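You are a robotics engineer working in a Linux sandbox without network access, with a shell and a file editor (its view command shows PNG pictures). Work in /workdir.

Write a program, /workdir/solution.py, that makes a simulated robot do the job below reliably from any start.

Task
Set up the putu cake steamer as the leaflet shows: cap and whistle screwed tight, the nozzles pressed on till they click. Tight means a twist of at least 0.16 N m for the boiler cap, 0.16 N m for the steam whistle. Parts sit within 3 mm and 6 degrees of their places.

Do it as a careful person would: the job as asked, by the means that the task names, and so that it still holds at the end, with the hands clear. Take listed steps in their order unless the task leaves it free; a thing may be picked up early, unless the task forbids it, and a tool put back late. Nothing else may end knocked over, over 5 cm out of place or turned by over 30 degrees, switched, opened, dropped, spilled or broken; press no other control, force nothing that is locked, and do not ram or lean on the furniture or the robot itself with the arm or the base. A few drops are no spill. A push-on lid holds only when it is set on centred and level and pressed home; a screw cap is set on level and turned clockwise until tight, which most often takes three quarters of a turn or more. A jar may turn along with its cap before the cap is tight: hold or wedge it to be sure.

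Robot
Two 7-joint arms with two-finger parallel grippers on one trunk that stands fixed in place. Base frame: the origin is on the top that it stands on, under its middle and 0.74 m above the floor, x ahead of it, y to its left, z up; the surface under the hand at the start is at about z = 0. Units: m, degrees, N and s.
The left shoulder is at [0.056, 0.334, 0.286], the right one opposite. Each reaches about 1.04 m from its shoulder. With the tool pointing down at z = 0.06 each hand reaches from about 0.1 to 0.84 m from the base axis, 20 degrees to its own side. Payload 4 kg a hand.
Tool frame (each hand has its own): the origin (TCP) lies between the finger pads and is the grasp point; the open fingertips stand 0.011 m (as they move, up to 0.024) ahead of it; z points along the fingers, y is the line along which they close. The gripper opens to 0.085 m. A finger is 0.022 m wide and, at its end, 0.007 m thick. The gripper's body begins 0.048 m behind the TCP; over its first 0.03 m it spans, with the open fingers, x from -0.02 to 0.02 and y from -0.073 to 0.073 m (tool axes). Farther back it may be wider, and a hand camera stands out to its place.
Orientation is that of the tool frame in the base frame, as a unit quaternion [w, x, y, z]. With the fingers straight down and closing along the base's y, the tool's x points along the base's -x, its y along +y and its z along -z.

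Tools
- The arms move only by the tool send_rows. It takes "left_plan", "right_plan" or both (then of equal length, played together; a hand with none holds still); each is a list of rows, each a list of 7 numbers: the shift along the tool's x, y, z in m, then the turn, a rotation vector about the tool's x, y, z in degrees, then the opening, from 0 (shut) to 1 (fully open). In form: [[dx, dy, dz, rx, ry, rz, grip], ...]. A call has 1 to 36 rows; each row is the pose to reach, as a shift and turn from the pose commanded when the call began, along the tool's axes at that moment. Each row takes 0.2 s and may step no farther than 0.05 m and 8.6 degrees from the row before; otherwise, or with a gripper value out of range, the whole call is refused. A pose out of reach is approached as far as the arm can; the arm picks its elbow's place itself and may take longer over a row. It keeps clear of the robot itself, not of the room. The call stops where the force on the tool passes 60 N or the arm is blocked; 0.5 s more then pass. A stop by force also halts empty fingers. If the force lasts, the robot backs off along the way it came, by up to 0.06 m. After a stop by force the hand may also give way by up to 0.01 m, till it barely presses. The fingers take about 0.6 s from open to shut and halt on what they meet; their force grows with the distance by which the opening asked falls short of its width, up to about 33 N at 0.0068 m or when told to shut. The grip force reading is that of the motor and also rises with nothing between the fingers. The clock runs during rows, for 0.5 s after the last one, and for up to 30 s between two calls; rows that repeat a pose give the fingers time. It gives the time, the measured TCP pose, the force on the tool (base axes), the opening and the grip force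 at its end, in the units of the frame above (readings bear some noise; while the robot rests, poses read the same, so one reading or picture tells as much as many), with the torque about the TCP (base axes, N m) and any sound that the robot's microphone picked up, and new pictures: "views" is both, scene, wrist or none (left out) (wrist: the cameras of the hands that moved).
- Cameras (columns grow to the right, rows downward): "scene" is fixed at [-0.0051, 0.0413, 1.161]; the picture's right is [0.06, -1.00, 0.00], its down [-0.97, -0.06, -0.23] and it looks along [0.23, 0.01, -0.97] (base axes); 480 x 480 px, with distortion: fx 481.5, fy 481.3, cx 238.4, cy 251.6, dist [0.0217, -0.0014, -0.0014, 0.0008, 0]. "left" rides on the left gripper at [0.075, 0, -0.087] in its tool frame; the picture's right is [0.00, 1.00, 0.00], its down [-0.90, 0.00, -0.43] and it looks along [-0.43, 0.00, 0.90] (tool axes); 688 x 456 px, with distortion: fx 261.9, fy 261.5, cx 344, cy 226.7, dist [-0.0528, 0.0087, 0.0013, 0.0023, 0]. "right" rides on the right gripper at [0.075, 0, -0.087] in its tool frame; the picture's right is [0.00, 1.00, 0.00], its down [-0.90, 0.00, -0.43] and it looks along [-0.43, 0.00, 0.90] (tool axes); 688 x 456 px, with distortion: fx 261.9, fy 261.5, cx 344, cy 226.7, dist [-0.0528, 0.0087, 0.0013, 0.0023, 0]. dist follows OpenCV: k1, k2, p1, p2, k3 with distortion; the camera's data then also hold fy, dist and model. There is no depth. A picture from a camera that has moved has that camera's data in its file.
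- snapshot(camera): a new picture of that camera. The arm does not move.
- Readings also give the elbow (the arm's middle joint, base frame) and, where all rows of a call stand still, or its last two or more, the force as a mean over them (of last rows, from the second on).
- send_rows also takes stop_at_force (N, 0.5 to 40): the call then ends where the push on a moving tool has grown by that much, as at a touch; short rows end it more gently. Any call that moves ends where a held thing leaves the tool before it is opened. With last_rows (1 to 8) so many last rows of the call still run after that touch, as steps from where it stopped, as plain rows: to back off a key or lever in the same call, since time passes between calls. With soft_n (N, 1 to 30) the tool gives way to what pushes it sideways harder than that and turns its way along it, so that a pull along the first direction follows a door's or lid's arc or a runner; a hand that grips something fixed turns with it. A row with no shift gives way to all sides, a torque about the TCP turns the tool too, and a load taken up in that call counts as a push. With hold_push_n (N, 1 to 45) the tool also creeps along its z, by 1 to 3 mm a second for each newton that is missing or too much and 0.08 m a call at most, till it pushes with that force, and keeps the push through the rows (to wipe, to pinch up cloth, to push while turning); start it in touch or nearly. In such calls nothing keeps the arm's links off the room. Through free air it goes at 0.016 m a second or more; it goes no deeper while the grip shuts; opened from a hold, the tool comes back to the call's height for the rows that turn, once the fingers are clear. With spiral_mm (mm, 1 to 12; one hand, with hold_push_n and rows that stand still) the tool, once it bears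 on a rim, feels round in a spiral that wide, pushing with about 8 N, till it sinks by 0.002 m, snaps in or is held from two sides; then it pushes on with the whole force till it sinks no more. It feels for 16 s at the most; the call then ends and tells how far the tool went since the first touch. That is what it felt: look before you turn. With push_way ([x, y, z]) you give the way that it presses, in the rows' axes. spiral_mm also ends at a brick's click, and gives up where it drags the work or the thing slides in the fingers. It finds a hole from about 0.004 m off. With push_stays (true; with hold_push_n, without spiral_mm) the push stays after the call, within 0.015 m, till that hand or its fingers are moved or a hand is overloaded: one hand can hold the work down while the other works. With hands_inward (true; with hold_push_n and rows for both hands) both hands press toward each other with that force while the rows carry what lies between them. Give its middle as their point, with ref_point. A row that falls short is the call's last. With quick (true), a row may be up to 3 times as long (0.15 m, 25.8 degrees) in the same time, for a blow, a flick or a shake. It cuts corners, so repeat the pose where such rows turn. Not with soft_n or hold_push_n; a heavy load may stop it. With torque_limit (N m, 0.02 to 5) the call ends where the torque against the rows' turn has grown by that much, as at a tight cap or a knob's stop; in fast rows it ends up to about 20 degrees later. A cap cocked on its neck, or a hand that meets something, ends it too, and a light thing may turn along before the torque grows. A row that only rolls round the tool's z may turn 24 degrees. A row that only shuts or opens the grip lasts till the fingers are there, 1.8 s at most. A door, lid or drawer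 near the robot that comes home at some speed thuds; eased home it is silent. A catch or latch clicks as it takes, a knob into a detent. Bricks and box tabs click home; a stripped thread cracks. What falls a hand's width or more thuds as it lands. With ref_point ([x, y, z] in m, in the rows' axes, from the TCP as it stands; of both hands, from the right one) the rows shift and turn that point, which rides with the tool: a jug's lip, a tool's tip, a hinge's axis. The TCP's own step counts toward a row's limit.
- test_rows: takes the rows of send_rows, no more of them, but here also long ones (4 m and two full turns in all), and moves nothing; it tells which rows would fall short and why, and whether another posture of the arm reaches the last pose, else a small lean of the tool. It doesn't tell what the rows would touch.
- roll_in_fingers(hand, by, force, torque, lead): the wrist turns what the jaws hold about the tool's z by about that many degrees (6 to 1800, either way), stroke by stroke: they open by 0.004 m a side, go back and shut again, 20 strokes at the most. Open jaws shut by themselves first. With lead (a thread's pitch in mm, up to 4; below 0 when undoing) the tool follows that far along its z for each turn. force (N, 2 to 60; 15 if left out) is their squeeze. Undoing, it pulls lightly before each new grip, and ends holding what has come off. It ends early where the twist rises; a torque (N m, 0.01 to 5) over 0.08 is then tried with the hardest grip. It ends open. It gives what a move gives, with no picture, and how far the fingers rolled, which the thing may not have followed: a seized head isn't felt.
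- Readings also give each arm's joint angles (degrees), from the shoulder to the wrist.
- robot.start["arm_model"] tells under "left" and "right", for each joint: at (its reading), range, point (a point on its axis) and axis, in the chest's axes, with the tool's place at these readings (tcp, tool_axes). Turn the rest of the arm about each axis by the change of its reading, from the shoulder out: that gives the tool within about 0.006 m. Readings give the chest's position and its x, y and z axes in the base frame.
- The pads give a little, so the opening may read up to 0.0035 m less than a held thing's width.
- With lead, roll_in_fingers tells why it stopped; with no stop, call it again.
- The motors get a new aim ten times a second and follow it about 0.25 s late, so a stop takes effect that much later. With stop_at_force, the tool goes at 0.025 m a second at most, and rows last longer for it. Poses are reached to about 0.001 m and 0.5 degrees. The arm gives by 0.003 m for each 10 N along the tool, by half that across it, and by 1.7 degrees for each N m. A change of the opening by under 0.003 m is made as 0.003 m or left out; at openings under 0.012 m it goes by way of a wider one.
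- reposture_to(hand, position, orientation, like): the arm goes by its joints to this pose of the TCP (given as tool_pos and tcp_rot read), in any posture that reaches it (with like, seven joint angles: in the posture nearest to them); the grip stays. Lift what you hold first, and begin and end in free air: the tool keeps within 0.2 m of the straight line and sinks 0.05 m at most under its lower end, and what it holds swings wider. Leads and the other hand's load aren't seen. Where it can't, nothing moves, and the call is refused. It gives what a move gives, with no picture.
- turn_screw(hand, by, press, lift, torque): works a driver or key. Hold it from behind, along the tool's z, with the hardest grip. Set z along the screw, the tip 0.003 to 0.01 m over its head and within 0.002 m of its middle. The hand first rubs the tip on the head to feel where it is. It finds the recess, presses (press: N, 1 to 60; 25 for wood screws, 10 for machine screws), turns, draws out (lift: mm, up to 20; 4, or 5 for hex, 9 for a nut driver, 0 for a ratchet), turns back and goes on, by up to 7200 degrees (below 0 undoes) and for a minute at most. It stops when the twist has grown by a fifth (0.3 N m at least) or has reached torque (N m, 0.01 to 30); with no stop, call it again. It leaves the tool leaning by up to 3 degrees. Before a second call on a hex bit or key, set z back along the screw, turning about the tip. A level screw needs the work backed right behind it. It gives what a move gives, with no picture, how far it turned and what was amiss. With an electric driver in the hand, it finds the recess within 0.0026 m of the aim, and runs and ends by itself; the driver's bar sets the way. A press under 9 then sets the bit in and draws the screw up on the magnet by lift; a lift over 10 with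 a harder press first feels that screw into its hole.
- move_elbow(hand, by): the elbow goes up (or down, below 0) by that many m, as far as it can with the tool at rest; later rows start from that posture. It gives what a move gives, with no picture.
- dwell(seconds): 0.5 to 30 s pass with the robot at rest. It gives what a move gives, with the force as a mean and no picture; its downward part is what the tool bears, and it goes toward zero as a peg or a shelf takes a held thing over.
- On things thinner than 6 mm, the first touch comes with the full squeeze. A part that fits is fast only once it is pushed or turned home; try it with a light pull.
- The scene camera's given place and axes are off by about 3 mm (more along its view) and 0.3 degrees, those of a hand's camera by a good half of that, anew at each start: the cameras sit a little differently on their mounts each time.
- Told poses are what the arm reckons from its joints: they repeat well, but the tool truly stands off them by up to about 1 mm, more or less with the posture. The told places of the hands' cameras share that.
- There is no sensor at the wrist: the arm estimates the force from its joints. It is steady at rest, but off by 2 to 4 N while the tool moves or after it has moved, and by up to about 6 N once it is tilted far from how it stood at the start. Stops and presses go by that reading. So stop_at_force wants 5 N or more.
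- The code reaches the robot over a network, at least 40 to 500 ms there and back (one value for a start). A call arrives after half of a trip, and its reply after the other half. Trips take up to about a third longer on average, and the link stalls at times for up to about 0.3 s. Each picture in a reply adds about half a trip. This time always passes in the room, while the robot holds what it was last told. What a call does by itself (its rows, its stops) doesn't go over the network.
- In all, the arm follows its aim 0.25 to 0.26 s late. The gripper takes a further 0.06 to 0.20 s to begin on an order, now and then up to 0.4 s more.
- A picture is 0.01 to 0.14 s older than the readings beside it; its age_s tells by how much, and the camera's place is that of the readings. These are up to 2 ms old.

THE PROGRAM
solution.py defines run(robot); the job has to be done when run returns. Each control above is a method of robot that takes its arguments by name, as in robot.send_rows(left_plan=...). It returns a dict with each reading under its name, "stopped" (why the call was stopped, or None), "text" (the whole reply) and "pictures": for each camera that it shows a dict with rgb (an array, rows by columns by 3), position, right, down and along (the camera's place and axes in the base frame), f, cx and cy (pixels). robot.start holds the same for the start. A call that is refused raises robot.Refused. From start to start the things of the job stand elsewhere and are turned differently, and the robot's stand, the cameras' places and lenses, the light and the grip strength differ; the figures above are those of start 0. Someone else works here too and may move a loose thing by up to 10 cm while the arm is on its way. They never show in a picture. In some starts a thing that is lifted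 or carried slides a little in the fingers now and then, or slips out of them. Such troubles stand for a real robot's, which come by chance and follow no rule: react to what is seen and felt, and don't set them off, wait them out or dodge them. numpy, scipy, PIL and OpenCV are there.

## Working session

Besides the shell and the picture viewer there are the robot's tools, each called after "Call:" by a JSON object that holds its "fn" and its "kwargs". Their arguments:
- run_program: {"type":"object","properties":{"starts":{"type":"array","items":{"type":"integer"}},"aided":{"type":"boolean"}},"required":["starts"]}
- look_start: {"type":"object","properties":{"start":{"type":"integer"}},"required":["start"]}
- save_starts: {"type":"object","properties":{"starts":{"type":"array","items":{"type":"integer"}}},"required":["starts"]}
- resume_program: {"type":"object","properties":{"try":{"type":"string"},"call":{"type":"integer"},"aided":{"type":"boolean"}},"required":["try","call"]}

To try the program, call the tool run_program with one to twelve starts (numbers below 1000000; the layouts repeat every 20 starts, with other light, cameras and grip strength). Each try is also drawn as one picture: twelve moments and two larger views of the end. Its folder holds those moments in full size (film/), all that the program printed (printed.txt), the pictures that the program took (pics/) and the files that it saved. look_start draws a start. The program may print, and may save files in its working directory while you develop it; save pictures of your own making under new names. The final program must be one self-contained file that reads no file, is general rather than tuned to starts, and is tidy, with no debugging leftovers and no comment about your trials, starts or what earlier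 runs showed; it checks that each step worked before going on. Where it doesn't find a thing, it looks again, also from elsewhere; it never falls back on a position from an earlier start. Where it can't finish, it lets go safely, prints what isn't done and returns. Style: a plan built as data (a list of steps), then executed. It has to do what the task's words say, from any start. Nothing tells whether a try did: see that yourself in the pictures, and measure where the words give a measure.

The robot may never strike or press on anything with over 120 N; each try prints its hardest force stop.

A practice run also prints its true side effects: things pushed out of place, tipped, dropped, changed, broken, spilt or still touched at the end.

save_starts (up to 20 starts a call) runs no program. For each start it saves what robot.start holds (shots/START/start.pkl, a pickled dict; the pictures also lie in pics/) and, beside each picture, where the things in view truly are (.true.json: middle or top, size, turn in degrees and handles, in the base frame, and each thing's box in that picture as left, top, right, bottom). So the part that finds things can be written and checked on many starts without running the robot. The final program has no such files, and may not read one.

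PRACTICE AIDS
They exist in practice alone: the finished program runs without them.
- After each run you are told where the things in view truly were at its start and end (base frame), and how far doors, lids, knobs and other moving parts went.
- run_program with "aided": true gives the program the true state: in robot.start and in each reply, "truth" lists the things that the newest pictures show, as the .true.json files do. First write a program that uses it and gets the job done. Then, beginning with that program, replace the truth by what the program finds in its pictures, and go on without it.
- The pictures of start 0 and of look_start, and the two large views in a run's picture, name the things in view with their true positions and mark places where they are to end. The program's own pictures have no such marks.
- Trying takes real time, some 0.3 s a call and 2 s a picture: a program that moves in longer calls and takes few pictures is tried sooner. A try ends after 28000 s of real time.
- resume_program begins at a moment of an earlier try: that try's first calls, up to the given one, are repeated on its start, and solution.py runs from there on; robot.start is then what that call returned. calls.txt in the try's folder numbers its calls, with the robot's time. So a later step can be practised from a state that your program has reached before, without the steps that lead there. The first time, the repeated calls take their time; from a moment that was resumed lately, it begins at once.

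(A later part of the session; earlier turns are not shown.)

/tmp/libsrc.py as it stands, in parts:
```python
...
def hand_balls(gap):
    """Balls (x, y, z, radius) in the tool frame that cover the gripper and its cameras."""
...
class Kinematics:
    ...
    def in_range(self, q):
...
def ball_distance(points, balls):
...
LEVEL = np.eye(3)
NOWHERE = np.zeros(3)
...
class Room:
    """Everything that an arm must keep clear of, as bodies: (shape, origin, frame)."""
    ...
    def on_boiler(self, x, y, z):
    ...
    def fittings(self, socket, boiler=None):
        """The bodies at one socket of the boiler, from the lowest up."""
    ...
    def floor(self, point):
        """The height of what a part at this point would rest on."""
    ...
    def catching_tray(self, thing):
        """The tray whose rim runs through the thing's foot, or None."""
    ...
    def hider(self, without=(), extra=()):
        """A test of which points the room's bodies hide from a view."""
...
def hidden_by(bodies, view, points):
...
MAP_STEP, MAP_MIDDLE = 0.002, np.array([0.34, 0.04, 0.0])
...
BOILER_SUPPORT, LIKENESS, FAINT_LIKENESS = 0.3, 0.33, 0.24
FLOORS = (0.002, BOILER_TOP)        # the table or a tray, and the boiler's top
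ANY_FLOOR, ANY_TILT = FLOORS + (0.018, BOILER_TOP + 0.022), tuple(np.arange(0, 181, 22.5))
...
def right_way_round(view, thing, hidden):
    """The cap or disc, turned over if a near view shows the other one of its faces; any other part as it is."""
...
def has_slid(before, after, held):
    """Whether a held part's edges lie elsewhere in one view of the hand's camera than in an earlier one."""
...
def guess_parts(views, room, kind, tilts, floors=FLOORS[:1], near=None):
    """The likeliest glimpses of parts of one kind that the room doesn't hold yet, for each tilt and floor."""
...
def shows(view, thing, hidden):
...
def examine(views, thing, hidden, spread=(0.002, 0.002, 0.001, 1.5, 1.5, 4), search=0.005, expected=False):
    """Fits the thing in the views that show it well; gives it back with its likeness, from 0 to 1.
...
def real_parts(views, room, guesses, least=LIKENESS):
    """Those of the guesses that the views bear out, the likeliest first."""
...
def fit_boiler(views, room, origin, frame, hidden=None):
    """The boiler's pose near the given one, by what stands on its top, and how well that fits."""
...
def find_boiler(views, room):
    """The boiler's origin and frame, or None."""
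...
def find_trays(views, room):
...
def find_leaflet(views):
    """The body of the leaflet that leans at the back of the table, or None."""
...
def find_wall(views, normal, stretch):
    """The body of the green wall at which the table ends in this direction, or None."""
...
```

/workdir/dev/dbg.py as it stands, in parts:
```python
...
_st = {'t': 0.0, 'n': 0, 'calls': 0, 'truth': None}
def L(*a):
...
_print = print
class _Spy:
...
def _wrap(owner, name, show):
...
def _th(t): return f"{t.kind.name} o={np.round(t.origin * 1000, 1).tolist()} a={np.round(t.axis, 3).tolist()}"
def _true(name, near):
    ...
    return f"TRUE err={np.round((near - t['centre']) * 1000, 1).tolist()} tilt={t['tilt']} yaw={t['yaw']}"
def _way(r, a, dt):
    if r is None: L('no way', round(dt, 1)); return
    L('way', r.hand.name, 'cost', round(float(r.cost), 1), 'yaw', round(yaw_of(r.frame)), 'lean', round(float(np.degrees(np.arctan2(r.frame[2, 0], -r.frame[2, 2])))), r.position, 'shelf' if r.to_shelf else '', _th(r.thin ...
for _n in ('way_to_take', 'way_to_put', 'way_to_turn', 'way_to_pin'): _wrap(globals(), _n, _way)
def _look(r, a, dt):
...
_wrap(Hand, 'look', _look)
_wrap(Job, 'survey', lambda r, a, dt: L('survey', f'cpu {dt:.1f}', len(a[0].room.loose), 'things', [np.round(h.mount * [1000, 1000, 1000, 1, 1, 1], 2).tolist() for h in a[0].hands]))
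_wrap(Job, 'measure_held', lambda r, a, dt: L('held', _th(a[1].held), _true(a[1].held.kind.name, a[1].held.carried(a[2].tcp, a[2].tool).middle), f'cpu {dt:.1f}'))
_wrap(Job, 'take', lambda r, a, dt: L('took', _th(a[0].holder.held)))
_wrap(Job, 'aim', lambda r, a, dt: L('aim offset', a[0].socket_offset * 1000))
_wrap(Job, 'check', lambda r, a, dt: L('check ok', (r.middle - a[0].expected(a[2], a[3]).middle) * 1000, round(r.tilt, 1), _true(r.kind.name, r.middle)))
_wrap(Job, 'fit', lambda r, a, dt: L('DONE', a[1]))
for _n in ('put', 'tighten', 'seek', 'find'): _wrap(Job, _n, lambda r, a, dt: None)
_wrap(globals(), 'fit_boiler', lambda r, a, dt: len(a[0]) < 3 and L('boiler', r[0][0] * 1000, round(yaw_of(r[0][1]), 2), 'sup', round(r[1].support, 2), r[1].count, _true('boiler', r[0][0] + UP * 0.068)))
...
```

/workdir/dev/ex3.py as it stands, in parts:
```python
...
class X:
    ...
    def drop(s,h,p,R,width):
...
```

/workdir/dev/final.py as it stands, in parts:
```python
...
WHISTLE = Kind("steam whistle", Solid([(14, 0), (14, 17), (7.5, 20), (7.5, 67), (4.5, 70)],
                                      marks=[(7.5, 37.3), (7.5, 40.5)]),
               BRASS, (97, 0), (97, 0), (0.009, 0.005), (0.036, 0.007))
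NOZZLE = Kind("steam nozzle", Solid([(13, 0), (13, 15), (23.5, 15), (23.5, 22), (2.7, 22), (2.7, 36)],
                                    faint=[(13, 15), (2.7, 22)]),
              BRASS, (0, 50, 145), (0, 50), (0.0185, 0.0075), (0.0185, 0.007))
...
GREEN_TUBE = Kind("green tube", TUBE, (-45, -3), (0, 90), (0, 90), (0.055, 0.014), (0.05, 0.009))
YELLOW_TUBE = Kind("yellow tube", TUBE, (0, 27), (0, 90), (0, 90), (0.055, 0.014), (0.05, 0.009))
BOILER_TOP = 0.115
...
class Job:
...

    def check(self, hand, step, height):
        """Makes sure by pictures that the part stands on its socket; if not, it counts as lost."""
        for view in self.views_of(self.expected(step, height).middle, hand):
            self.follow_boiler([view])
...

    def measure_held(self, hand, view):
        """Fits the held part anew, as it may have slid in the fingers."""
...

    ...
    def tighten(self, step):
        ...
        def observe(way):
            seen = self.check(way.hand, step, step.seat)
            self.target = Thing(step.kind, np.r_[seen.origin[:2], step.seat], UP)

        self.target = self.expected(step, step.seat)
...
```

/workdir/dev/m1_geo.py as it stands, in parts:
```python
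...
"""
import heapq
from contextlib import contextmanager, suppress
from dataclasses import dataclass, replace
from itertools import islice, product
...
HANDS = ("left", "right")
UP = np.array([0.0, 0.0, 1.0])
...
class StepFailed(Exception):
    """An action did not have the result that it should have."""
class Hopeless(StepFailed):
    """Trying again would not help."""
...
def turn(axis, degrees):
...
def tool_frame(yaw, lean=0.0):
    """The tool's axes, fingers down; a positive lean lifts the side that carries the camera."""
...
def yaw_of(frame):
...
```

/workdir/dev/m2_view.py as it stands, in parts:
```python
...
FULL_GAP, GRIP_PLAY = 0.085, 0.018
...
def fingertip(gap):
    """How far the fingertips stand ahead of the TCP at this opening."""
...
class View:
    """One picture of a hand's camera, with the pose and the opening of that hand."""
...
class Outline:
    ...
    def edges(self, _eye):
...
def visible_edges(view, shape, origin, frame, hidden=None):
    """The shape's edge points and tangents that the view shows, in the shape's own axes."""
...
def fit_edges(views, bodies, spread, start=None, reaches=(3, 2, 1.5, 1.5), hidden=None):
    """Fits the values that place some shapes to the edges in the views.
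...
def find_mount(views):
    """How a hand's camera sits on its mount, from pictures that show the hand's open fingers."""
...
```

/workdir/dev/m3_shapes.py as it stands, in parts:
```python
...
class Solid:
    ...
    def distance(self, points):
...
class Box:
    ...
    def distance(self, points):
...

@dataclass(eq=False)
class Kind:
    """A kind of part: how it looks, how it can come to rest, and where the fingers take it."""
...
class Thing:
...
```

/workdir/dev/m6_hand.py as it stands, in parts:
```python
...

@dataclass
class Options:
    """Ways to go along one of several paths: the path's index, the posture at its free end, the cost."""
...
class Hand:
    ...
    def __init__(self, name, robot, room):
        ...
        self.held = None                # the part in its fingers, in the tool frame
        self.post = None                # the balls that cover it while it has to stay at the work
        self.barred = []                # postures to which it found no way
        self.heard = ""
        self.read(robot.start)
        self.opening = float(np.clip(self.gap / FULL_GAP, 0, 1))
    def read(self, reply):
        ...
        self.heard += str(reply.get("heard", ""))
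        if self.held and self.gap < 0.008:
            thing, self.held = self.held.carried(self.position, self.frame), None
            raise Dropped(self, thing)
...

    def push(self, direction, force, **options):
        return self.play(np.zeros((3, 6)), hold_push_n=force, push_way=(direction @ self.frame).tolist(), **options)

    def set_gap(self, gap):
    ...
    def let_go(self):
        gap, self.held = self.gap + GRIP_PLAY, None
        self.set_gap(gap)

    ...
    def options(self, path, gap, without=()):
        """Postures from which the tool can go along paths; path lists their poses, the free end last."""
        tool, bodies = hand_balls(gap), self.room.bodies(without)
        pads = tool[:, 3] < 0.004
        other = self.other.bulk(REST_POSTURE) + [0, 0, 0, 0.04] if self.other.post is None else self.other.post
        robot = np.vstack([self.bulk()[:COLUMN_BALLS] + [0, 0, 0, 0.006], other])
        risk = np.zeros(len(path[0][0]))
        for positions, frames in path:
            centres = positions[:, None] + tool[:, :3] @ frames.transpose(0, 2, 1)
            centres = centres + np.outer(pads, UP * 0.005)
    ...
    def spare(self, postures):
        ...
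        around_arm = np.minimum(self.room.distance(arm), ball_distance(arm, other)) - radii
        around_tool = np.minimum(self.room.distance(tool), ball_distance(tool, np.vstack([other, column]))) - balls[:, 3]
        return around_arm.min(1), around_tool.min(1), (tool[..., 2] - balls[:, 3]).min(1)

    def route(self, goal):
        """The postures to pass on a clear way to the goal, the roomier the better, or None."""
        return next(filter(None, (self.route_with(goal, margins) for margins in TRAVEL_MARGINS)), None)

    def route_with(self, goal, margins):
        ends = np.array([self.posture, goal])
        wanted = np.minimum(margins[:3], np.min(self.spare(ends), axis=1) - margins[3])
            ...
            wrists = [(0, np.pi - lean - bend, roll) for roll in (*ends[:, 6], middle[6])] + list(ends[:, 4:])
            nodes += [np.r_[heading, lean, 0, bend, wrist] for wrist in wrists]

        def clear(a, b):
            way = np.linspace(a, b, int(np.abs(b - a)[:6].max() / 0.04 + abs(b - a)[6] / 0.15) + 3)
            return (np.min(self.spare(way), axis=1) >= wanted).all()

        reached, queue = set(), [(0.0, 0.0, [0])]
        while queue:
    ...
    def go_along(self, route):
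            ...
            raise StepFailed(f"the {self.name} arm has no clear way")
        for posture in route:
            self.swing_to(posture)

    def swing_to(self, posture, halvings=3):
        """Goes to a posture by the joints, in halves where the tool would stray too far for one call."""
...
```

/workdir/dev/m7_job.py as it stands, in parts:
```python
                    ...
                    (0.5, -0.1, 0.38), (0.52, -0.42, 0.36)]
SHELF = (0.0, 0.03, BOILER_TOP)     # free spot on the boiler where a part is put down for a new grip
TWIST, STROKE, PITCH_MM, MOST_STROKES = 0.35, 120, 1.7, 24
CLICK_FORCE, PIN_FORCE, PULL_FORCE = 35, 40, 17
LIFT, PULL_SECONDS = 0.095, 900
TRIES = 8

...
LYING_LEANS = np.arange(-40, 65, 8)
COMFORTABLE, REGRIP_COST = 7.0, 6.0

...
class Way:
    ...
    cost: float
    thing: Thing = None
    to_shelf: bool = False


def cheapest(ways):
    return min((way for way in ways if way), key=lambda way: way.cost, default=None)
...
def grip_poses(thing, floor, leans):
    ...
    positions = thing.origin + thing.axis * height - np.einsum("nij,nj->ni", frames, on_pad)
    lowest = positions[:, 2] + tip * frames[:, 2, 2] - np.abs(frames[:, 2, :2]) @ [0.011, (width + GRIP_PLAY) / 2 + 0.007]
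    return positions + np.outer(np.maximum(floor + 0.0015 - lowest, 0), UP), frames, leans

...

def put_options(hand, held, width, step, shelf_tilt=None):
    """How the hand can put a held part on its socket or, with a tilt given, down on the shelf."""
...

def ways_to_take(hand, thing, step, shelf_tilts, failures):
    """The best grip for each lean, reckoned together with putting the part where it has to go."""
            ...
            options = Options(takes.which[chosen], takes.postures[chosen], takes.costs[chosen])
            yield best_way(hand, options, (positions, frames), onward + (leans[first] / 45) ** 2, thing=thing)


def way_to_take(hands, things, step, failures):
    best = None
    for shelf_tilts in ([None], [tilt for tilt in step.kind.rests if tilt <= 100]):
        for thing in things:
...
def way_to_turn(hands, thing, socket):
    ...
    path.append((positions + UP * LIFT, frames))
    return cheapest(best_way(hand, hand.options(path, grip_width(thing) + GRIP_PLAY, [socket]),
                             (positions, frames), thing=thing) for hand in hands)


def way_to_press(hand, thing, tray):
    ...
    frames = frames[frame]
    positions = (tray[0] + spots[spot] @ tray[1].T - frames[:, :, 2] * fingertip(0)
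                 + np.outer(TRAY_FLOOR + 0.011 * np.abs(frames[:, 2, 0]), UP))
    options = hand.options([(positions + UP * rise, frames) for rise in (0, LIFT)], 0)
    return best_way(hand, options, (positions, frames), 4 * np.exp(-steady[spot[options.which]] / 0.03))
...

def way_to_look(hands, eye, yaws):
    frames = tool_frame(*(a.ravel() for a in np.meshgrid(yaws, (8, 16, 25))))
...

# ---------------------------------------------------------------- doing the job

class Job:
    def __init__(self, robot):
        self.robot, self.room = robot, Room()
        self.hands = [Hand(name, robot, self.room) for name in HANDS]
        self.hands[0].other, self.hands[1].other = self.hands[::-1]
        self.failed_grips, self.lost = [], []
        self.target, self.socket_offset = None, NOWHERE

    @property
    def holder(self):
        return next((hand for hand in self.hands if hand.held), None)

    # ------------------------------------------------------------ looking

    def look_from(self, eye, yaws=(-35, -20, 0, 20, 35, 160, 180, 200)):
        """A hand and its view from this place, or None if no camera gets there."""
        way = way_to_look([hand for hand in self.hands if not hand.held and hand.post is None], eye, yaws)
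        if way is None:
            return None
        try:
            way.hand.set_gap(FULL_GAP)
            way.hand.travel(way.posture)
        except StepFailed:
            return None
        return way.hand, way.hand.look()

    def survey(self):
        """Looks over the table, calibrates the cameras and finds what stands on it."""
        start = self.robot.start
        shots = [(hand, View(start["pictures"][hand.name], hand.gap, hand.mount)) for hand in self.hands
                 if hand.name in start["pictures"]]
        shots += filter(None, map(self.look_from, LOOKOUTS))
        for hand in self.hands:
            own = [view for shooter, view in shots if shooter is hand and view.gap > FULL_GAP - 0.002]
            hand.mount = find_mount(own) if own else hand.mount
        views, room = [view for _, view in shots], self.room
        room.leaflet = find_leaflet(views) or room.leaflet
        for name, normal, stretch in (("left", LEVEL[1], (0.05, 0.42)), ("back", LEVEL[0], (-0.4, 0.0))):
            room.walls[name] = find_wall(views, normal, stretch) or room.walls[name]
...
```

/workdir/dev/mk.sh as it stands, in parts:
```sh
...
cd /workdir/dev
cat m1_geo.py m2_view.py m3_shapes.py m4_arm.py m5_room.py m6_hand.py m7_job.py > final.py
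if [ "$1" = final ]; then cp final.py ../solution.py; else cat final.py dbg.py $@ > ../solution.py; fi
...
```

```bash
cd /workdir/dev; python - <<'E'
def sub(f,a,b,n=1):
    s=open(f).read(); assert s.count(a)>=1,(f,a); assert n!=1 or s.count(a)==1,(f,a,s.count(a)); open(f,'w').write(s.replace(a,b))
f='m6_hand.py'
sub(f,'''        self.post = None                # the balls''','''        self.grip_view = None           # the view of that part when the fingers had just shut on it
        self.unsure = False             # whether it may since have slid in the fingers
        self.post = None                # the balls''')
sub(f,'''        self.barred = []                # postures to which it found no way
''','''        self.barred = []                # postures to which it found no way
        self.trail = []                 # postures that it has lately passed through
''')
sub(f,'''        if self.held and self.gap < 0.008:
''','''        if self.held and "left the tool" in (reply.get("stopped") or ""):
            self.call("dwell", seconds=1.5)
        if self.held and self.gap < 0.008:
''')
sub(f,'''    def push(self, direction, force, **options):
        return self.play(np.zeros((3, 6)), hold_push_n=force, push_way=(direction @ self.frame).tolist(), **options)
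''','''    def push(self, direction, force, along=NOWHERE, **options):
        """Presses with a steady force, at rest or while the tool is drawn slowly along."""
        shares = np.linspace(0, 1, 3 + int(np.linalg.norm(along) / 0.002))
        rows = np.outer(shares, np.r_[along @ self.frame, NOWHERE])
        self.play(rows, hold_push_n=force, push_way=(direction @ self.frame).tolist(), **options)
''')
sub(f,'''        gap, self.held = self.gap + GRIP_PLAY, None
''','''        gap, self.held, self.unsure = self.gap + GRIP_PLAY, None, False
''')
sub(f,'''        """Postures from which the tool can go along paths; path lists their poses, the free end last."""
        tool, bodies = hand_balls(gap), self.room.bodies(without)
        pads = tool[:, 3] < 0.004
''','''        """Postures from which the tool can go along paths; path lists their poses, the free end last.

        The pads need room to close, too, so that they catch nothing along with the part.
        """
        closing = np.vstack([hand_balls(max(gap - GRIP_PLAY * share, 0)) for share in (0.5, 1)])
        tool, bodies = np.vstack([hand_balls(gap), closing[closing[:, 3] < 0.004]]), self.room.bodies(without)
        pads = tool[:, 3] < 0.004
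''')
sub(f,'''        around_tool = np.minimum(self.room.distance(tool), ball_distance(tool, np.vstack([other, column]))) - balls[:, 3]
        return around_arm.min(1), around_tool.min(1), (tool[..., 2] - balls[:, 3]).min(1)
''','''        around_tool = np.minimum(self.room.distance(tool), ball_distance(tool, np.vstack([other, column])))
        return around_arm.min(1), (around_tool - balls[:, 3]).min(1), (tool[..., 2] - balls[:, 3]).min(1)
''')
sub(f,'''        return next(filter(None, (self.route_with(goal, margins) for margins in TRAVEL_MARGINS)), None)

    def route_with(self, goal, margins):
''','''        attempts = [(margins, False) for margins in TRAVEL_MARGINS] + [(TRAVEL_MARGINS[-1], True)]
        return next(filter(None, (self.route_with(goal, *attempt) for attempt in attempts)), None)

    def route_with(self, goal, margins, far_and_wide):
''')
sub(f,'''            nodes += [np.r_[heading, lean, 0, bend, wrist] for wrist in wrists]
''','''            nodes += [np.r_[heading, lean, 0, bend, wrist] for wrist in wrists]
        if far_and_wide:
            scatter = np.random.default_rng(0).normal(0, 0.3, (12, 3, 7)) + np.vstack([ends, REST_POSTURE])
            others = np.vstack([scatter.reshape(-1, 7), REST_POSTURE, *self.trail[-8:]])
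            others = others[self.arm.in_range(others)]
            nodes += list(others[(np.transpose(self.spare(others)) >= wanted).all(1)])
''')
sub(f,'''        for posture in route:
            self.swing_to(posture)
''','''        for posture in route:
            self.trail.append(self.posture)
            self.swing_to(posture)
''')

f='m7_job.py'
s=open(f).read()
a=s.index('# ---------------------------------------------------------------- doing the job')
s=s[:a]+'''# ---------------------------------------------------------------- doing the job

class Job:
    def __init__(self, robot):
        self.robot, self.room = robot, Room()
        self.hands = [Hand(name, robot, self.room) for name in HANDS]
        self.hands[0].other, self.hands[1].other = self.hands[::-1]
        self.fast = []                  # the steps whose part has clicked home or is screwed tight
        self.lost = []                  # parts that are no longer where they were
        self.failed_grips = []
        self.shaken = False             # whether something fell since the steamer was last looked over
        self.target, self.socket_offset = None, NOWHERE

    @property
    def holder(self):
        return next((hand for hand in self.hands if hand.held), None)

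    def is_on(self, step):
        return any(kind is step.kind for kind, _ in self.room.stacks[step.socket])

    def is_done(self, step):
        return self.is_on(step) and (step.fastening == "loose" or step in self.fast)

    def expected(self, step, height):
        return Thing(step.kind, self.room.on_boiler(*SOCKETS[step.socket][1], height), UP)

    def sits(self, thing, step):
        """Whether the thing is upright on the step's socket."""
        miss = thing.middle - self.expected(step, step.seat).middle
        highest = 0.004 + (step.home - step.seat) * (step in self.fast)
        return np.hypot(*miss[:2]) < 0.003 and step.home - step.seat - 0.004 < miss[2] < highest and thing.tilt < 6

    # ------------------------------------------------------------ looking

    def views_from(self, eyes, yaws=YAWS):
        """Takes a free hand's camera to one place after another; gives that hand and its view."""
        for eye in eyes:
            way = way_to_look([hand for hand in self.hands if not hand.held and hand.post is None], eye, yaws)
            if way is None:
                continue
            try:
                way.hand.set_gap(FULL_GAP)
                way.hand.travel(way.posture)
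            except Dropped:
                raise
            except StepFailed:
                continue
            yield way.hand, way.hand.look()

    def views_of(self, point, hand=None):
        """Views of a point: first the given hand's from where it is, then new ones from above."""
        if hand:
            yield hand.look()
        yield from (view for _, view in self.views_from(eyes_over(point)))

    def survey(self):
        """Looks over the table, calibrates the cameras and finds what stands on it."""
        start = self.robot.start
        shots = [(hand, View(start["pictures"][hand.name], hand.gap, hand.mount)) for hand in self.hands
                 if hand.name in start["pictures"]]
        shots += self.views_from(LOOKOUTS, LOOKOUT_YAWS)
        for hand in self.hands:
            own = [view for shooter, view in shots if shooter is hand and view.gap > FULL_GAP - 0.002]
            hand.mount = find_mount(own) if own else hand.mount
        views, room = [view for _, view in shots], self.room
        room.leaflet = find_leaflet(views) or room.leaflet
        for name, normal, stretch in (("left", LEVEL[1], (0.05, 0.42)), ("back", LEVEL[0], (-0.4, 0.0))):
            room.walls[name] = find_wall(views, normal, stretch) or room.walls[name]
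        self.seek_boiler(views)
        room.trays = find_trays(views, room)
        for kind in sorted(dict.fromkeys(step.kind for step in PLAN), key=lambda kind: -kind.solid.height):
            guesses = guess_parts(views, room, kind, kind.rests[:1])
            room.loose += real_parts(views, room, guesses)[:self.missing(kind)]

    def seek_boiler(self, views):
        further = self.views_from(BOILER_LOOKOUTS + FURTHER_LOOKOUTS, LOOKOUT_YAWS)
        while not (pose := find_boiler(views, self.room)):
            if not (shot := next(further, None)):
                raise Hopeless("the boiler was not found")
            views = views[-2:] + [shot[1]]
        self.room.boiler = pose

    def follow_boiler(self, views, hidden=None):
        """Brings the boiler's pose up to date; tells whether the views show it at all."""
        pose, fit = fit_boiler(views, self.room, *self.room.boiler, hidden)
        if fit.support * min(1.0, fit.count / 50) < BOILER_SUPPORT:
            pose = find_boiler(views, self.room)
        if pose:
            self.room.boiler = pose
        return pose is not None

    def review(self, view, target):
        """Brings the loose parts up to date with a view, for someone may have moved them."""
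        room = self.room
        for thing in sorted(room.loose, key=lambda thing: thing is not target):
            hidden = room.hider([thing])
            if not shows(view, thing, hidden):
                continue
            seen, likeness = examine([view], thing, hidden, expected=True)
            if likeness > LIKENESS:
                if thing is target:
                    seen = settled(view, room, right_way_round(view, seen, hidden), hidden)
                    thing.origin, thing.axis = seen.origin, seen.axis
                continue
            room.loose.remove(thing)
            moved = real_parts([view], room, guess_parts([view], room, thing.kind, thing.kind.rests[:1]))[:1]
            room.loose += moved or [thing]
            if thing is target and not moved:
                self.lose(thing)

    def check(self, hand, step):
        """Makes sure by pictures that the part sits on its socket; if not, it counts as lost."""
        height = step.home if step in self.fast else step.seat
        for view in self.views_of(self.expected(step, height).middle, hand):
            self.follow_boiler([view])
            hidden = self.room.hider([step.socket])
            seen, likeness = examine([view], self.expected(step, height), hidden, (0.002, 0.002, 0.001, 3, 3, 1),
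                                     search=0, expected=True)
            if likeness > LIKENESS and self.sits(right_way_round(view, seen, hidden), step):
                return seen
        self.room.stacks[step.socket].pop()
        self.lose(self.expected(step, height))
        raise StepFailed(f"the {step} is not in its place")

    def look_over(self):
        """Checks that no part has been knocked off the steamer."""
        self.shaken = False
        hand = next(self.views_from(eyes_over(self.room.boiler[0])), [None])[0]
        for socket in SOCKETS:
            fitted = [step for step in PLAN if step.socket == socket and self.is_on(step)]
            if fitted and fitted[-1].fastening == "loose":
                self.check(hand, fitted[-1])

    def aim(self, hand, step):
        """Looks whether the held part has slid, and measures the socket that it is to go on."""
        views, held = [hand.look()], hand.held
        hand.unsure |= has_slid(hand.grip_view, views[0], held)

        def hidden(view, points):
            return hidden_by([held.carried(view.tcp, view.tool).body], view, points)

        def socket_shown():
            shape, origin, frame = self.room.fittings(step.socket)[-1]
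            whole = len(shape.edges((views[-1].eye - origin) @ frame)[0])
            return len(visible_edges(views[-1], shape, origin, frame, hidden)[0]) > 0.7 * whole

        if not socket_shown():
            inward = np.sign((self.room.boiler[0] - hand.position) @ hand.frame[:, 1])
            hand.move(hand.position + hand.frame[:, 1] * inward * 0.04 + UP * 0.01)
            views.append(hand.look())
        self.socket_offset = NOWHERE
        if not self.follow_boiler(views, hidden):
            hand.rise(0.08)
            return self.seek_boiler([hand.look()])
        shape, origin, frame = self.room.fittings(step.socket)[-1]
        fit = fit_edges(views, lambda values, _: [(shape, origin + np.r_[values, 0], frame)], [0.0006] * 2,
                        hidden=hidden, reaches=(2, 1.5, 1.5))
        self.socket_offset = np.r_[fit.values, 0] * (fit.support > 0.3)

    # ------------------------------------------------------------ searching

    def missing(self, kind):
        """How many parts of a kind are unaccounted for."""
        known = [thing.kind for thing in self.room.loose + [hand.held for hand in self.hands if hand.held]]
        return sum(step.kind is kind and not self.is_on(step) for step in PLAN) - known.count(kind)

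    def lose(self, thing):
        """Notes that a part is no longer where it was."""
        if thing in self.room.loose:
            self.room.loose.remove(thing)
        self.lost.append(thing)

    def seek(self, kind):
        """The loose parts of a kind, after a search for whatever has been lost."""
        while self.lost:
            thing = self.lost.pop()
            if self.missing(thing.kind) > 0:
                self.find(thing.kind, eyes_over(thing.middle) + LOOKOUTS + FURTHER_LOOKOUTS)
        if not any(thing.kind is kind for thing in self.room.loose):
            if not self.find(kind, BOILER_LOOKOUTS + FURTHER_LOOKOUTS + LOOKOUTS):
                raise Hopeless(f"no {kind.name} was found")
        return [thing for thing in self.room.loose if thing.kind is kind]

    def find(self, kind, eyes):
        """Looks from place to place for a part that isn't known: at rest, or else leaning on something."""
        views, refuted = [], []
        for _, view in self.views_from(eyes):
            views.append(view)
            guesses = guess_parts([view], self.room, kind, kind.rests, FLOORS) + self.seats(kind)
            if self.confirm(view, guesses, refuted):
                return True
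        return any(self.confirm(view, guess_parts([view], self.room, kind, ANY_TILT, ANY_FLOOR), refuted)
                   for view in views)

    def seats(self, kind):
        """A part of this kind as it would sit on each socket that is ready to take one."""
        ready = [next((step for step in PLAN if step.socket == socket and not self.is_on(step)), None)
                 for socket in SOCKETS]
        return [replace(self.expected(step, step.seat), kind=kind) for step in ready if step and (
            step.kind is kind or (kind.solid is TUBE and step.kind.solid in (TUBE, DISC.solid)))]

    def confirm(self, view, guesses, refuted):
        """Takes a closer look at the best guesses of one view; one that is borne out joins the loose parts."""
        guesses = [guess for guess in guesses if not any(map(guess.overlaps, refuted))]
        for guess in real_parts([view], self.room, guesses, FAINT_LIKENESS)[:2]:
            kind, views = guess.kind, [view, *islice(self.views_of(guess.middle), 2)]
            floors = [floor for floor in ANY_FLOOR if abs(floor - guess.lowest) < 0.03]
            others = guess_parts(views[-1:], self.room, kind, kind.rests + ANY_TILT, floors, guess.middle)
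            if found := real_parts(views, self.room, [guess, *filter(guess.overlaps, others + self.seats(kind))]):
                self.room.loose.append(found[0])
                return True
            refuted.append(guess)
        return False

    # ------------------------------------------------------------ taking

    def approach(self, choose, observe, what):
        """Brings a hand to the start of the best way, looking and choosing anew until the choice stands."""
        looked = None
        for _ in range(6):
            way = choose()
            if way is None:
                raise StepFailed(f"no hand can {what}")
            stands = looked and looked.hand is way.hand and np.linalg.norm(way.position - looked.position) < 0.02
            if way.gap is not None:
                way.hand.set_gap(way.gap)
            way.hand.other.rest()
            if not stands or np.abs(way.posture - way.hand.posture).max() > 4 * SAME_POSTURE:
                way.hand.travel(way.posture)
            if stands:
                return way
            observe(way)
            looked = way
        raise StepFailed(f"things kept moving while trying to {what}")

    def take(self, step):
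        """Takes a part for the step. One that is caught on a tray's rim comes last, with the tray held."""
        things = self.seek(step.kind)
        for thing in things:
            if self.sits(thing, step) and (step.fastening != "click" or step in self.fast):
                self.room.loose.remove(thing)
                return self.room.stacks[step.socket].append((step.kind, step.seat))
        if all(map(self.room.catching_tray, things)):
            if pin := way_to_pin(self.hands, things[0], step, self.room.catching_tray(things[0])):
                with self.tray_held(pin):
                    return self.take_with([pin.hand.other], step)
        return self.take_with(self.hands, step)

    @contextmanager
    def tray_held(self, pin):
        """One hand holds a tray down meanwhile."""
        hand = pin.hand
        hand.other.rest()
        hand.set_gap(0)
        hand.travel(pin.posture)
        try:
            hand.move(pin.position - UP * 0.004, pin.frame, 0.005, stop_at_force=8)
            hand.post = hand.bulk() + [0, 0, 0, 0.008]
            yield
        finally:
            hand.post = None
            hand.line_up(pin.position + UP * LIFT, pin.frame)

    def take_with(self, hands, step):
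        """Grips and lifts a part or, if the fingers have no room round it, draws it to where they have."""
        socket = self.expected(step, 0).origin

        def choose():
            things = self.seek(step.kind)
            things = [thing for thing in things if not self.room.catching_tray(thing)] or things[:1]
            things.sort(key=lambda thing: (thing is not self.target, np.linalg.norm(thing.middle - socket)))
            take = way_to_take(hands, things, step, self.failed_grips)
            if take and take.cost < AWKWARD:
                return take
            return cheapest([take] + [way_to_draw(hands, thing, step) for thing in things])

        def observe(way):
            self.target = way.thing
            self.review(way.hand.look(), way.thing)

        self.target = None
        way = self.approach(choose, observe, f"take the {step.kind.name}")
        if way.shift is None:
            self.reach_down(way)
            self.grip_and_lift(way)
        else:
            self.draw(way)

    def draw(self, way):
        """Lays the shut fingers lightly on a part and draws it along."""
        hand = way.hand
        hand.line_up(way.position + UP * 0.02, way.frame)
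        if not hand.move(way.position - UP * 0.016, step=0.003, stop_at_force=5):
            hand.push(-UP, DRAW_FORCE, along=way.shift)
            way.thing.origin = way.thing.origin + way.shift
        hand.rise(LIFT)

    def reach_down(self, way):
        """Lowers the open fingers round a part, by feel."""
        hand = way.hand
        hand.line_up(way.position + UP * LIFT, way.frame)
        for _ in range(2):
            hand.move(way.position, way.frame, 0.005, stop_at_force=8)
            if np.linalg.norm(hand.position - way.position) < 0.0035:
                return
        self.failed_grips.append((way.position, way.frame))
        hand.move(way.position + UP * LIFT)
        if way.thing in self.room.loose:
            self.lose(way.thing)
        raise StepFailed(f"something is in the way of the {way.thing.kind.name}")

    def grip_and_lift(self, way):
        hand, thing = way.hand, way.thing
        hand.set_gap(0)
        if not -0.004 < hand.gap - grip_width(thing) < 0.0018:
            self.failed_grips.append((way.position, way.frame))
            self.lose(thing)
            hand.set_gap(max(hand.gap + GRIP_PLAY / 2, way.gap))
            hand.rise(LIFT)
            raise StepFailed(f"the fingers missed the {thing.kind.name}")
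        self.room.loose.remove(thing)
        hand.held, hand.unsure, hand.grip_view = held_pose(thing, hand.position, hand.frame), False, hand.look()
        if hand.other.post is not None:
            self.ease_out(hand)
        hand.move(way.position + UP * LIFT, step=0.01)

    def ease_out(self, hand):
        """Pulls gently and steadily on a part that is caught on the held tray, until it comes free."""
        free = hand.position[2] + 0.025
        hand.other.push(-UP, PIN_FORCE, push_stays=True)
        for _ in range(PULL_SECONDS // 20):
            hand.push(UP, PULL_FORCE)
            if hand.position[2] > free:
                return
            hand.call("dwell", seconds=20)
        hand.let_go()
        raise Hopeless("a part is stuck fast on its tray")

    # ------------------------------------------------------------ fitting

    def put(self, hand, step):
        """Puts the held part on its socket or, if this grip doesn't allow that, down for a new grip."""
        way = self.approach(lambda: way_to_put(hand, step), lambda _: self.aim(hand, step), f"put the {step}")
        if way.to_shelf:
            return self.put_down(way)
        position = way.position + self.socket_offset
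        clear = position + UP * (hand.position[2] - position[2])
        hand.line_up(clear, way.frame)
        hand.line_up(position + UP * (self.room.top(step.socket) - step.seat + 0.006), way.frame)
        if not (self.press_on(hand, step) if step.fastening == "click" else self.set_on(hand, step, position)):
            hand.unsure = True
            hand.move(clear)
            raise StepFailed(f"the {step} did not go home")
        hand.let_go()
        hand.rise(LIFT)
        self.room.stacks[step.socket].append((step.kind, step.seat))
        self.check(hand, step)

    def put_down(self, way):
        """Sets the held part on the shelf, by feel."""
        hand = way.hand
        hand.line_up(np.r_[way.position[:2], hand.position[2]], way.frame)
        hand.line_up(way.position + UP * 0.02, way.frame)
        hand.move(way.position - UP * 0.012, step=0.002, stop_at_force=6)
        self.room.loose.append(hand.held.carried(way.position, way.frame))
        hand.let_go()
        hand.rise(LIFT)

    def set_on(self, hand, step, position):
        """Lowers the part over its socket; where it lands on the rim, it feels for the way in."""
        slack = min(0.004, (self.room.top(step.socket) - step.seat) / 2)
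        hand.move(position - UP * 0.003, step=0.002, stop_at_force=6)
        if hand.position[2] > position[2] + slack:
            hand.push(-UP, 8, spiral_mm=4)
        return abs(hand.position[2] - position[2]) < slack + 0.001

    def press_on(self, hand, step):
        """Presses the part over its socket, feeling for the way in; tells whether it clicked."""
        hand.heard = ""
        hand.push(-UP, CLICK_FORCE, spiral_mm=4)
        if "snap" in hand.heard or "click" in hand.heard:
            self.fast.append(step)
        return step in self.fast

    def tighten(self, step):
        """Takes the part upright and turns it, stroke by stroke, until it bears the twist."""
        def choose():
            return way_to_turn(self.hands, self.target, step.socket)

        def observe(way):
            self.target = Thing(step.kind, np.r_[self.check(way.hand, step).origin[:2], step.seat], UP)

        self.target = self.expected(step, step.seat)
        way = self.approach(choose, observe, f"turn the {step}")
        hand, lowest = way.hand, way.position[2] + step.home - step.seat
        self.reach_down(way)
        for _ in range(MOST_STROKES):
            reply = hand.call("roll_in_fingers", hand=hand.name, by=STROKE, force=30, torque=TWIST, lead=PITCH_MM)
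            hand.opening = min(hand.gap / FULL_GAP, 1.0)
            if reply["stopped"]:
                break
            hand.move(np.r_[way.position[:2], max(hand.position[2], lowest)], way.frame)
        hand.rise(LIFT)
        if "twist" not in (reply["stopped"] or ""):
            raise StepFailed(f"the {step} did not get tight")
        self.fast.append(step)
        self.room.stacks[step.socket][-1] = (step.kind, step.home)
        self.check(hand, step)

    # ------------------------------------------------------------ following the plan

    def advance(self, step):
        """Does the next thing that the step needs."""
        if self.holder:
            self.put(self.holder, next(other for other in PLAN
                                       if other.kind is self.holder.held.kind and not self.is_on(other)))
        elif self.is_on(step):
            self.tighten(step)
        else:
            self.take(step)

    def follow_plan(self):
        """Works on the first step that isn't done until all are, and mends what goes wrong on the way."""
        actions, looked_over = Counter(), False
        while (step := next((step for step in PLAN if not self.is_done(step)), None)) or not looked_over:
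            actions[step] += 1
            if actions[step] > MOST_ACTIONS:
                raise Hopeless(f"the {step or 'last check'} keeps failing")
            try:
                looked_over = False
                if step is None or (self.shaken and not self.holder):
                    self.look_over()
                    looked_over = True
                else:
                    self.advance(step)
            except Dropped as drop:
                print(f"{drop}; looking for it")
                self.shaken = True
                self.lose(drop.thing)
                drop.hand.withdraw(grip_width(drop.thing) + GRIP_PLAY)
            except Hopeless:
                raise
            except StepFailed as trouble:
                print(f"{trouble}; trying again")

    def stand_clear(self):
        """Puts down what is still held and folds both arms away."""
        if hand := self.holder:
            with suppress(StepFailed):
                if way := way_to_shelf(hand):
                    hand.travel(way.posture)
                    self.put_down(way)
        if hand := self.holder:
            with suppress(StepFailed):
                hand.rise(-hand.position[2], step=0.005, stop_at_force=6)
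                hand.let_go()
                hand.rise(LIFT)
        for hand in self.hands:
            with suppress(StepFailed):
                hand.rest()


def run(robot):
    job = Job(robot)
    try:
        job.survey()
        job.follow_plan()
    except StepFailed as trouble:
        print(f"Giving up: {trouble}.")
    job.stand_clear()
    left = [str(step) for step in PLAN if not job.is_done(step)]
    print("Not done: " + "; ".join(left) if left else "The steamer is set up.")
'''
open(f,'w').write(s)
sub('m1_geo.py','import heapq\n','import heapq\nfrom collections import Counter\n')
sub(f,'@dataclass\nclass Step:','@dataclass(eq=False)\nclass Step:')
sub(f,'''SHELF = (''','''BOILER_LOOKOUTS = [(0.3, y, 0.4) for y in (0.0, 0.15, -0.15)]
LOOKOUT_YAWS = (-35, -20, 0, 20, 35, 160, 180, 200)
SHELF = (''')
sub(f,'CLICK_FORCE, PIN_FORCE, PULL_FORCE = 35, 40, 17\nLIFT, PULL_SECONDS = 0.095, 900\nTRIES = 8',
 'CLICK_FORCE, PIN_FORCE, PULL_FORCE, DRAW_FORCE = 35, 40, 17, 5\nLIFT, DRAW, PULL_SECONDS = 0.095, 0.03, 900\nMOST_ACTIONS = 24')
sub(f,'COMFORTABLE, REGRIP_COST = 7.0, 6.0','COMFORTABLE, AWKWARD, REGRIP_COST, DRAW_COST = 7.0, 16.0, 6.0, 8.0')
sub(f,'''    thing: Thing = None
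    to_shelf: bool = False
''','''    thing: Thing = None
    gap: float = None                   # the opening on the way, if the fingers are empty
    shift: np.ndarray = None            # how far the thing is to be drawn, if it isn't to be gripped
    to_shelf: bool = False
''')
sub(f,'''    lowest = positions[:, 2] + tip * frames[:, 2, 2] - np.abs(frames[:, 2, :2]) @ [0.011, (width + GRIP_PLAY) / 2 + 0.007]
''','''    corner = [0.011, (width + GRIP_PLAY) / 2 + 0.007]
    lowest = positions[:, 2] + tip * frames[:, 2, 2] - np.abs(frames[:, 2, :2]) @ corner
''')
s=open(f).read()
a=s.index('def put_options('); b=s.index('def ways_to_take(')
s=s[:a]+'''def put_options(hand, held, width, step=None, shelf_tilt=None):
    """How the hand can put a held part on the step's socket or, with a tilt given, down on the shelf."""
    room, direct = hand.room, shelf_tilt is None
    spot = room.on_boiler(*SOCKETS[step.socket][1], step.seat) if direct else room.on_boiler(*SHELF)
    positions, frames, leans = put_poses(held, spot, shelf_tilt or 0, yaw_of(hand.frame) + YAWS)
    aside = np.cross(frames[:, :, 1], UP) * np.clip(0.04 + 0.0008 * leans, 0.01, 0.075)[:, None]
    above = UP * max(0.05, room.top() - spot[2] + 0.014)
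    path = [(positions + offset, frames) for offset in (0, above / 2, above, above + aside)]
    options = hand.options(path, width + GRIP_PLAY, [step.socket] if direct else [])
    options.costs += (leans[options.which] / 45) ** 2 + (0 if direct else REGRIP_COST + shelf_tilt / 25)
    return options, (positions, frames)


def way_to_shelf(hand):
    return cheapest(best_way(hand, *put_options(hand, hand.held, hand.gap, shelf_tilt=tilt), to_shelf=True)
                    for tilt in hand.held.kind.perches)


def way_to_put(hand, step):
    direct = best_way(hand, *put_options(hand, hand.held, hand.gap, step))
    if hand.unsure:
        return way_to_shelf(hand) or direct
    return direct if direct and direct.cost < COMFORTABLE else cheapest([direct, way_to_shelf(hand)])


'''+s[b:]
open(f,'w').write(s)
sub(f,'''            yield best_way(hand, options, (positions, frames), onward + (leans[first] / 45) ** 2, thing=thing)''',
'''            yield best_way(hand, options, (positions, frames), onward + (leans[first] / 45) ** 2,
                           thing=thing, gap=width + GRIP_PLAY)''')
sub(f,'''in ([None], [tilt for tilt in step.kind.rests if tilt <= 100]):''','''in ([None], step.kind.perches):''')
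sub(f,'''    return cheapest(best_way(hand, hand.options(path, grip_width(thing) + GRIP_PLAY, [socket]),
                             (positions, frames), thing=thing) for hand in hands)
''','''    gap = grip_width(thing) + GRIP_PLAY
    return cheapest(best_way(hand, hand.options(path, gap, [socket]), (positions, frames), thing=thing, gap=gap)
                    for hand in hands)


def touch_poses(points, frames):
    """The places of the TCP at which the lowest edge of the shut fingertips is on the points."""
    edge = np.c_[-0.011 * np.sign(np.round(frames[:, 2, 0], 2)), np.tile([0, fingertip(0)], (len(frames), 1))]
    return points - np.einsum("nij,nj->ni", frames, edge)


def way_to_draw(hands, thing, step):
    """A way to lay the shut fingers on a flat or lying part and draw it to where it is easier to take."""
    if thing.stands and thing.kind not in (CAP, DISC):
        return None
    room, origin, ways = hands[0].room, thing.origin, []
    outline = np.vstack([thing.outline(thing.middle + UP), thing.outline(thing.middle - UP)])
    height = thing.kind.solid.height / 2 if thing.stands else thing.grip[0]
    top = np.r_[(origin + thing.axis * height)[:2], outline[:, 2].max()]
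    frames = tool_frame(*(a.ravel() for a in np.meshgrid(YAWS[::2], (0, 15, -15, 30, 45))))
    poses = touch_poses(top, frames), frames
    for heading in range(0, 360, 45):
        shift = turn(UP, heading) @ [DRAW, 0, 0]
        jams = np.maximum(-room.distance(outline + np.linspace(0, shift, 6)[:, None], [thing]), 0).mean(1)
        if jams.max() > jams[0] + 0.00005 or abs(room.floor(top + 1.5 * shift) - room.floor(top)) > 0.01:
            continue
        thing.origin = origin + shift
        take = way_to_take(hands, [thing], step, [])
        thing.origin = origin
        onward = take.cost if take else 60 + 100 * np.linalg.norm(top + shift - MAP_MIDDLE)
        path = [(poses[0] + offset, frames) for offset in (shift + UP * LIFT, shift, 0, UP * LIFT)]
        for hand in hands:
            options = hand.options(path, 0, [thing])
            lean = np.abs(frames[options.which, 2, 0])
            ways.append(best_way(hand, options, poses, DRAW_COST + onward + 3 * lean, thing=thing, gap=0, shift=shift))
    return cheapest(ways)
''')
sub(f,'''    positions = (tray[0] + spots[spot] @ tray[1].T - frames[:, :, 2] * fingertip(0)
                 + np.outer(TRAY_FLOOR + 0.011 * np.abs(frames[:, 2, 0]), UP))
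''','''    positions = touch_poses(tray[0] + spots[spot] @ tray[1].T + UP * TRAY_FLOOR, frames)
''')
sub(f,'''def way_to_look(''','''def eyes_over(point):
    return [point * [1, 1, 0] + offset for offset in ((0.03, 0, 0.33), (-0.05, 0.06, 0.37), (-0.03, -0.08, 0.4))]


def way_to_look(''')
E
./mk.sh; awk 'length>120{print FILENAME": "FNR}' m?_*.py
```

```text
2004 final.py
```

```bash
cd /workdir/dev; python - <<'E'
def sub(f,a,b,n=1):
    s=open(f).read(); assert s.count(a)>=1,(f,a); assert n!=1 or s.count(a)==1,(f,a,s.count(a)); open(f,'w').write(s.replace(a,b))
f='m7_job.py'
sub(f,'''        self.fast = []                  # the steps whose part has clicked home or is screwed tight
''','''        self.engaged = set()            # the steps whose part has clicked or been turned, and can't come off
        self.tight = set()
''')
sub(f,'''(step.fastening == "loose" or step in self.fast)''','''(step.fastening != "thread" or step in self.tight)''')
sub(f,'''    def sits(self, thing, step):
        """Whether the thing is upright on the step's socket."""
        miss = thing.middle - self.expected(step, step.seat).middle
        highest = 0.004 + (step.home - step.seat) * (step in self.fast)
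        return np.hypot(*miss[:2]) < 0.003 and step.home - step.seat - 0.004 < miss[2] < highest and thing.tilt < 6
''','''    def sits(self, thing, step, height):
        """Whether the thing is upright on the step's socket, and no higher than that."""
        aside = np.hypot(*(thing.middle - self.expected(step, height).middle)[:2])
        return aside < 0.003 and step.home - 0.004 < thing.origin[2] < height + 0.004 and thing.tilt < 6
''')
sub(f,'''    def check(self, hand, step):
        """Makes sure by pictures that the part sits on its socket; if not, it counts as lost."""
        height = step.home if step in self.fast else step.seat
''','''    def check(self, hand, step, height):
        """Makes sure by pictures that the part sits on its socket; if not, it counts as lost."""
''')
sub(f,'''self.sits(right_way_round(view, seen, hidden), step):
                return seen
        self.room.stacks[step.socket].pop()
        self.lose(self.expected(step, height))
''','''self.sits(right_way_round(view, seen, hidden), step, height):
                return seen
        if step not in self.engaged:
            self.room.stacks[step.socket].pop()
            self.lose(self.expected(step, height))
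''')
sub(f,'''                self.check(hand, fitted[-1])
''','''                with suppress(StepFailed):
                    self.check(hand, fitted[-1], fitted[-1].home)
''')
sub(f,'''        return [replace(self.expected(step, step.seat), kind=kind) for step in ready if step and (
            step.kind is kind or (kind.solid is TUBE and step.kind.solid in (TUBE, DISC.solid)))]
''','''        return [replace(self.expected(step, step.seat), kind=kind) for step in ready
                if step and step.kind.solid is kind.solid]
''')
sub(f,'''            if self.sits(thing, step) and (step.fastening != "click" or step in self.fast):''','''            if step.fastening != "click" and self.sits(thing, step, step.seat):''')
sub(f,'''            things = [thing for thing in things if not self.room.catching_tray(thing)] or things[:1]
''','''            things = ([thing for thing in things if self.room.floor(thing.middle) == BOILER_TOP]
                      or [thing for thing in things if not self.room.catching_tray(thing)] or things[:1])
''')
sub(f,'''        hand.held, hand.unsure, hand.grip_view = held_pose(thing, hand.position, hand.frame), False, hand.look()
''','''        hand.held, hand.unsure = held_pose(thing, hand.position, hand.frame), False
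        hand.grip_view = hand.look()
''')
sub(f,'''        self.room.stacks[step.socket].append((step.kind, step.seat))
        self.check(hand, step)
''','''        self.room.stacks[step.socket].append((step.kind, step.seat))
        self.check(hand, step, step.seat)
''')
sub(f,'''            self.fast.append(step)
        return step in self.fast
''','''            self.engaged.add(step)
        return step in self.engaged
''')
sub(f,'''            self.target = Thing(step.kind, np.r_[self.check(way.hand, step).origin[:2], step.seat], UP)
''','''            seen = self.check(way.hand, step, step.seat)
            self.target = Thing(step.kind, np.r_[seen.origin[:2], step.seat], UP)
''')
sub(f,'''        self.reach_down(way)
        for _ in range(MOST_STROKES):''','''        self.reach_down(way)
        self.engaged.add(step)
        for _ in range(MOST_STROKES):''')
sub(f,'''        self.fast.append(step)
        self.room.stacks[step.socket][-1] = (step.kind, step.home)
        self.check(hand, step)
''','''        self.room.stacks[step.socket][-1] = (step.kind, step.home)
        self.check(hand, step, step.home)
        self.tight.add(step)
''')
s=open(f).read()
a=s.index('    def advance(self, step):'); b=s.index('    def stand_clear(')
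s=s[:a]+'''    def carry_out(self, step):
        """Does what the step still needs until it is done, and mends what goes wrong on the way."""
        for hand in self.hands:
            hand.barred.clear()
        for _ in range(MOST_ACTIONS):
            try:
                if self.is_on(step):
                    self.tighten(step)
                elif self.holder:
                    self.put(self.holder, step)
                else:
                    self.take(step)
            except Dropped as drop:
                print(f"{drop}; looking for it")
                self.shaken = True
                self.lose(drop.thing)
                drop.hand.withdraw(grip_width(drop.thing) + GRIP_PLAY)
            except Hopeless:
                raise
            except StepFailed as trouble:
                print(f"{trouble}; trying again")
            if self.is_done(step):
                return
        raise Hopeless(f"the {step} keeps failing")

    def steps_left(self):
        return [step for step in PLAN if not self.is_done(step)]

    def follow_plan(self):
        """Carries out the steps in their order; one whose part has been knocked off comes again."""
        for _ in range(2 * len(PLAN)):
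            if self.steps_left():
                self.carry_out(self.steps_left()[0])
                if self.shaken or not self.steps_left():
                    self.look_over()

'''+s[b:]
s=s.replace('''    left = [str(step) for step in PLAN if not job.is_done(step)]
    print("Not done: " + "; ".join(left) if left else "The steamer is set up.")''','''    left = job.steps_left()
    print("Not done: " + "; ".join(map(str, left)) if left else "The steamer is set up.")''')
open(f,'w').write(s)
sub('m1_geo.py','from collections import Counter\n','')
d='dbg.py'
s=open(d).read()
s='\n'.join(l for l in s.split('\n') if 'measure_held' not in l and '_mh' not in l)
s=s.replace("lambda r, a, dt: L('took', _th(a[0].holder.held)))","lambda r, a, dt: L('took', a[0].holder and _th(a[0].holder.held)))")
s=s.replace("L('aim offset', a[0].socket_offset * 1000))","L('aim offset', a[0].socket_offset * 1000, 'UNSURE' if a[1].unsure else '', _true(a[1].held.kind.name, a[1].held.carried(a[1].position, a[1].frame).middle)))")
s=s.replace("_wrap(Job, 'fit',","_wrap(Job, 'carry_out',")
s=s.replace("for _n in ('put', 'tighten', 'seek', 'find'): _wrap(Job, _n, lambda r, a, dt: None)","""for _n in ('put', 'tighten', 'seek'): _wrap(Job, _n, lambda r, a, dt: None)
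_wrap(Job, 'find', lambda r, a, dt: L('FIND', a[1].name, r and (_th(a[0].room.loose[-1]), round(a[0].room.loose[-1].tilt), _true(a[1].name, a[0].room.loose[-1].middle)), f'cpu {dt:.0f}'))
_wrap(Job, 'confirm', lambda r, a, dt: L('confirm', r, len(a[2]), 'refuted', [np.round(t.middle, 3).tolist() for t in a[3]]))
_wrap(Job, 'draw', lambda r, a, dt: L('DRAW', a[1].shift))
_wrap(Job, 'look_over', lambda r, a, dt: L('looked over'))""")
s=s.replace("'way_to_turn', 'way_to_pin')","'way_to_turn', 'way_to_pin', 'way_to_draw')")
s=s.replace("def _way(r, a, dt):\n","def _way(r, a, dt):\n    if len(a) == 4 and a[3] == [] and a[3] is not _st.get('fg') and _st.get('fg') is not None and len(a[1]) == 1: return\n")
s=s.replace("_wrap(Job, 'survey',","_wrap(Job, '__init__', lambda r, a, dt: _st.update(fg=a[0].failed_grips, job=a[0]))\n_wrap(Job, 'survey',")
open(d,'w').write(s)
E
cat > ex11.py <<'E'

def run(robot):
    job = Job(_Spy(robot)); job.survey(); job.hands[0].look()
    rm = job.room
    _print(len(rm.loose), len(rm.trays), [k.name for k in (CAP, WHISTLE, NOZZLE, DISC, GREEN_TUBE, YELLOW_TUBE) if job.missing(k)])
E
./mk.sh ex11.py; sed -i 's/^\(.*\)DISC.solid=s/\1DISC.solid=s/' t_disc.py; python -c "import ast;ast.parse(open('../solution.py').read())"; python -m pyflakes final.py 2>&1 | head
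```

```text
2010 final.py
python3.13: No module named pyflakes
```

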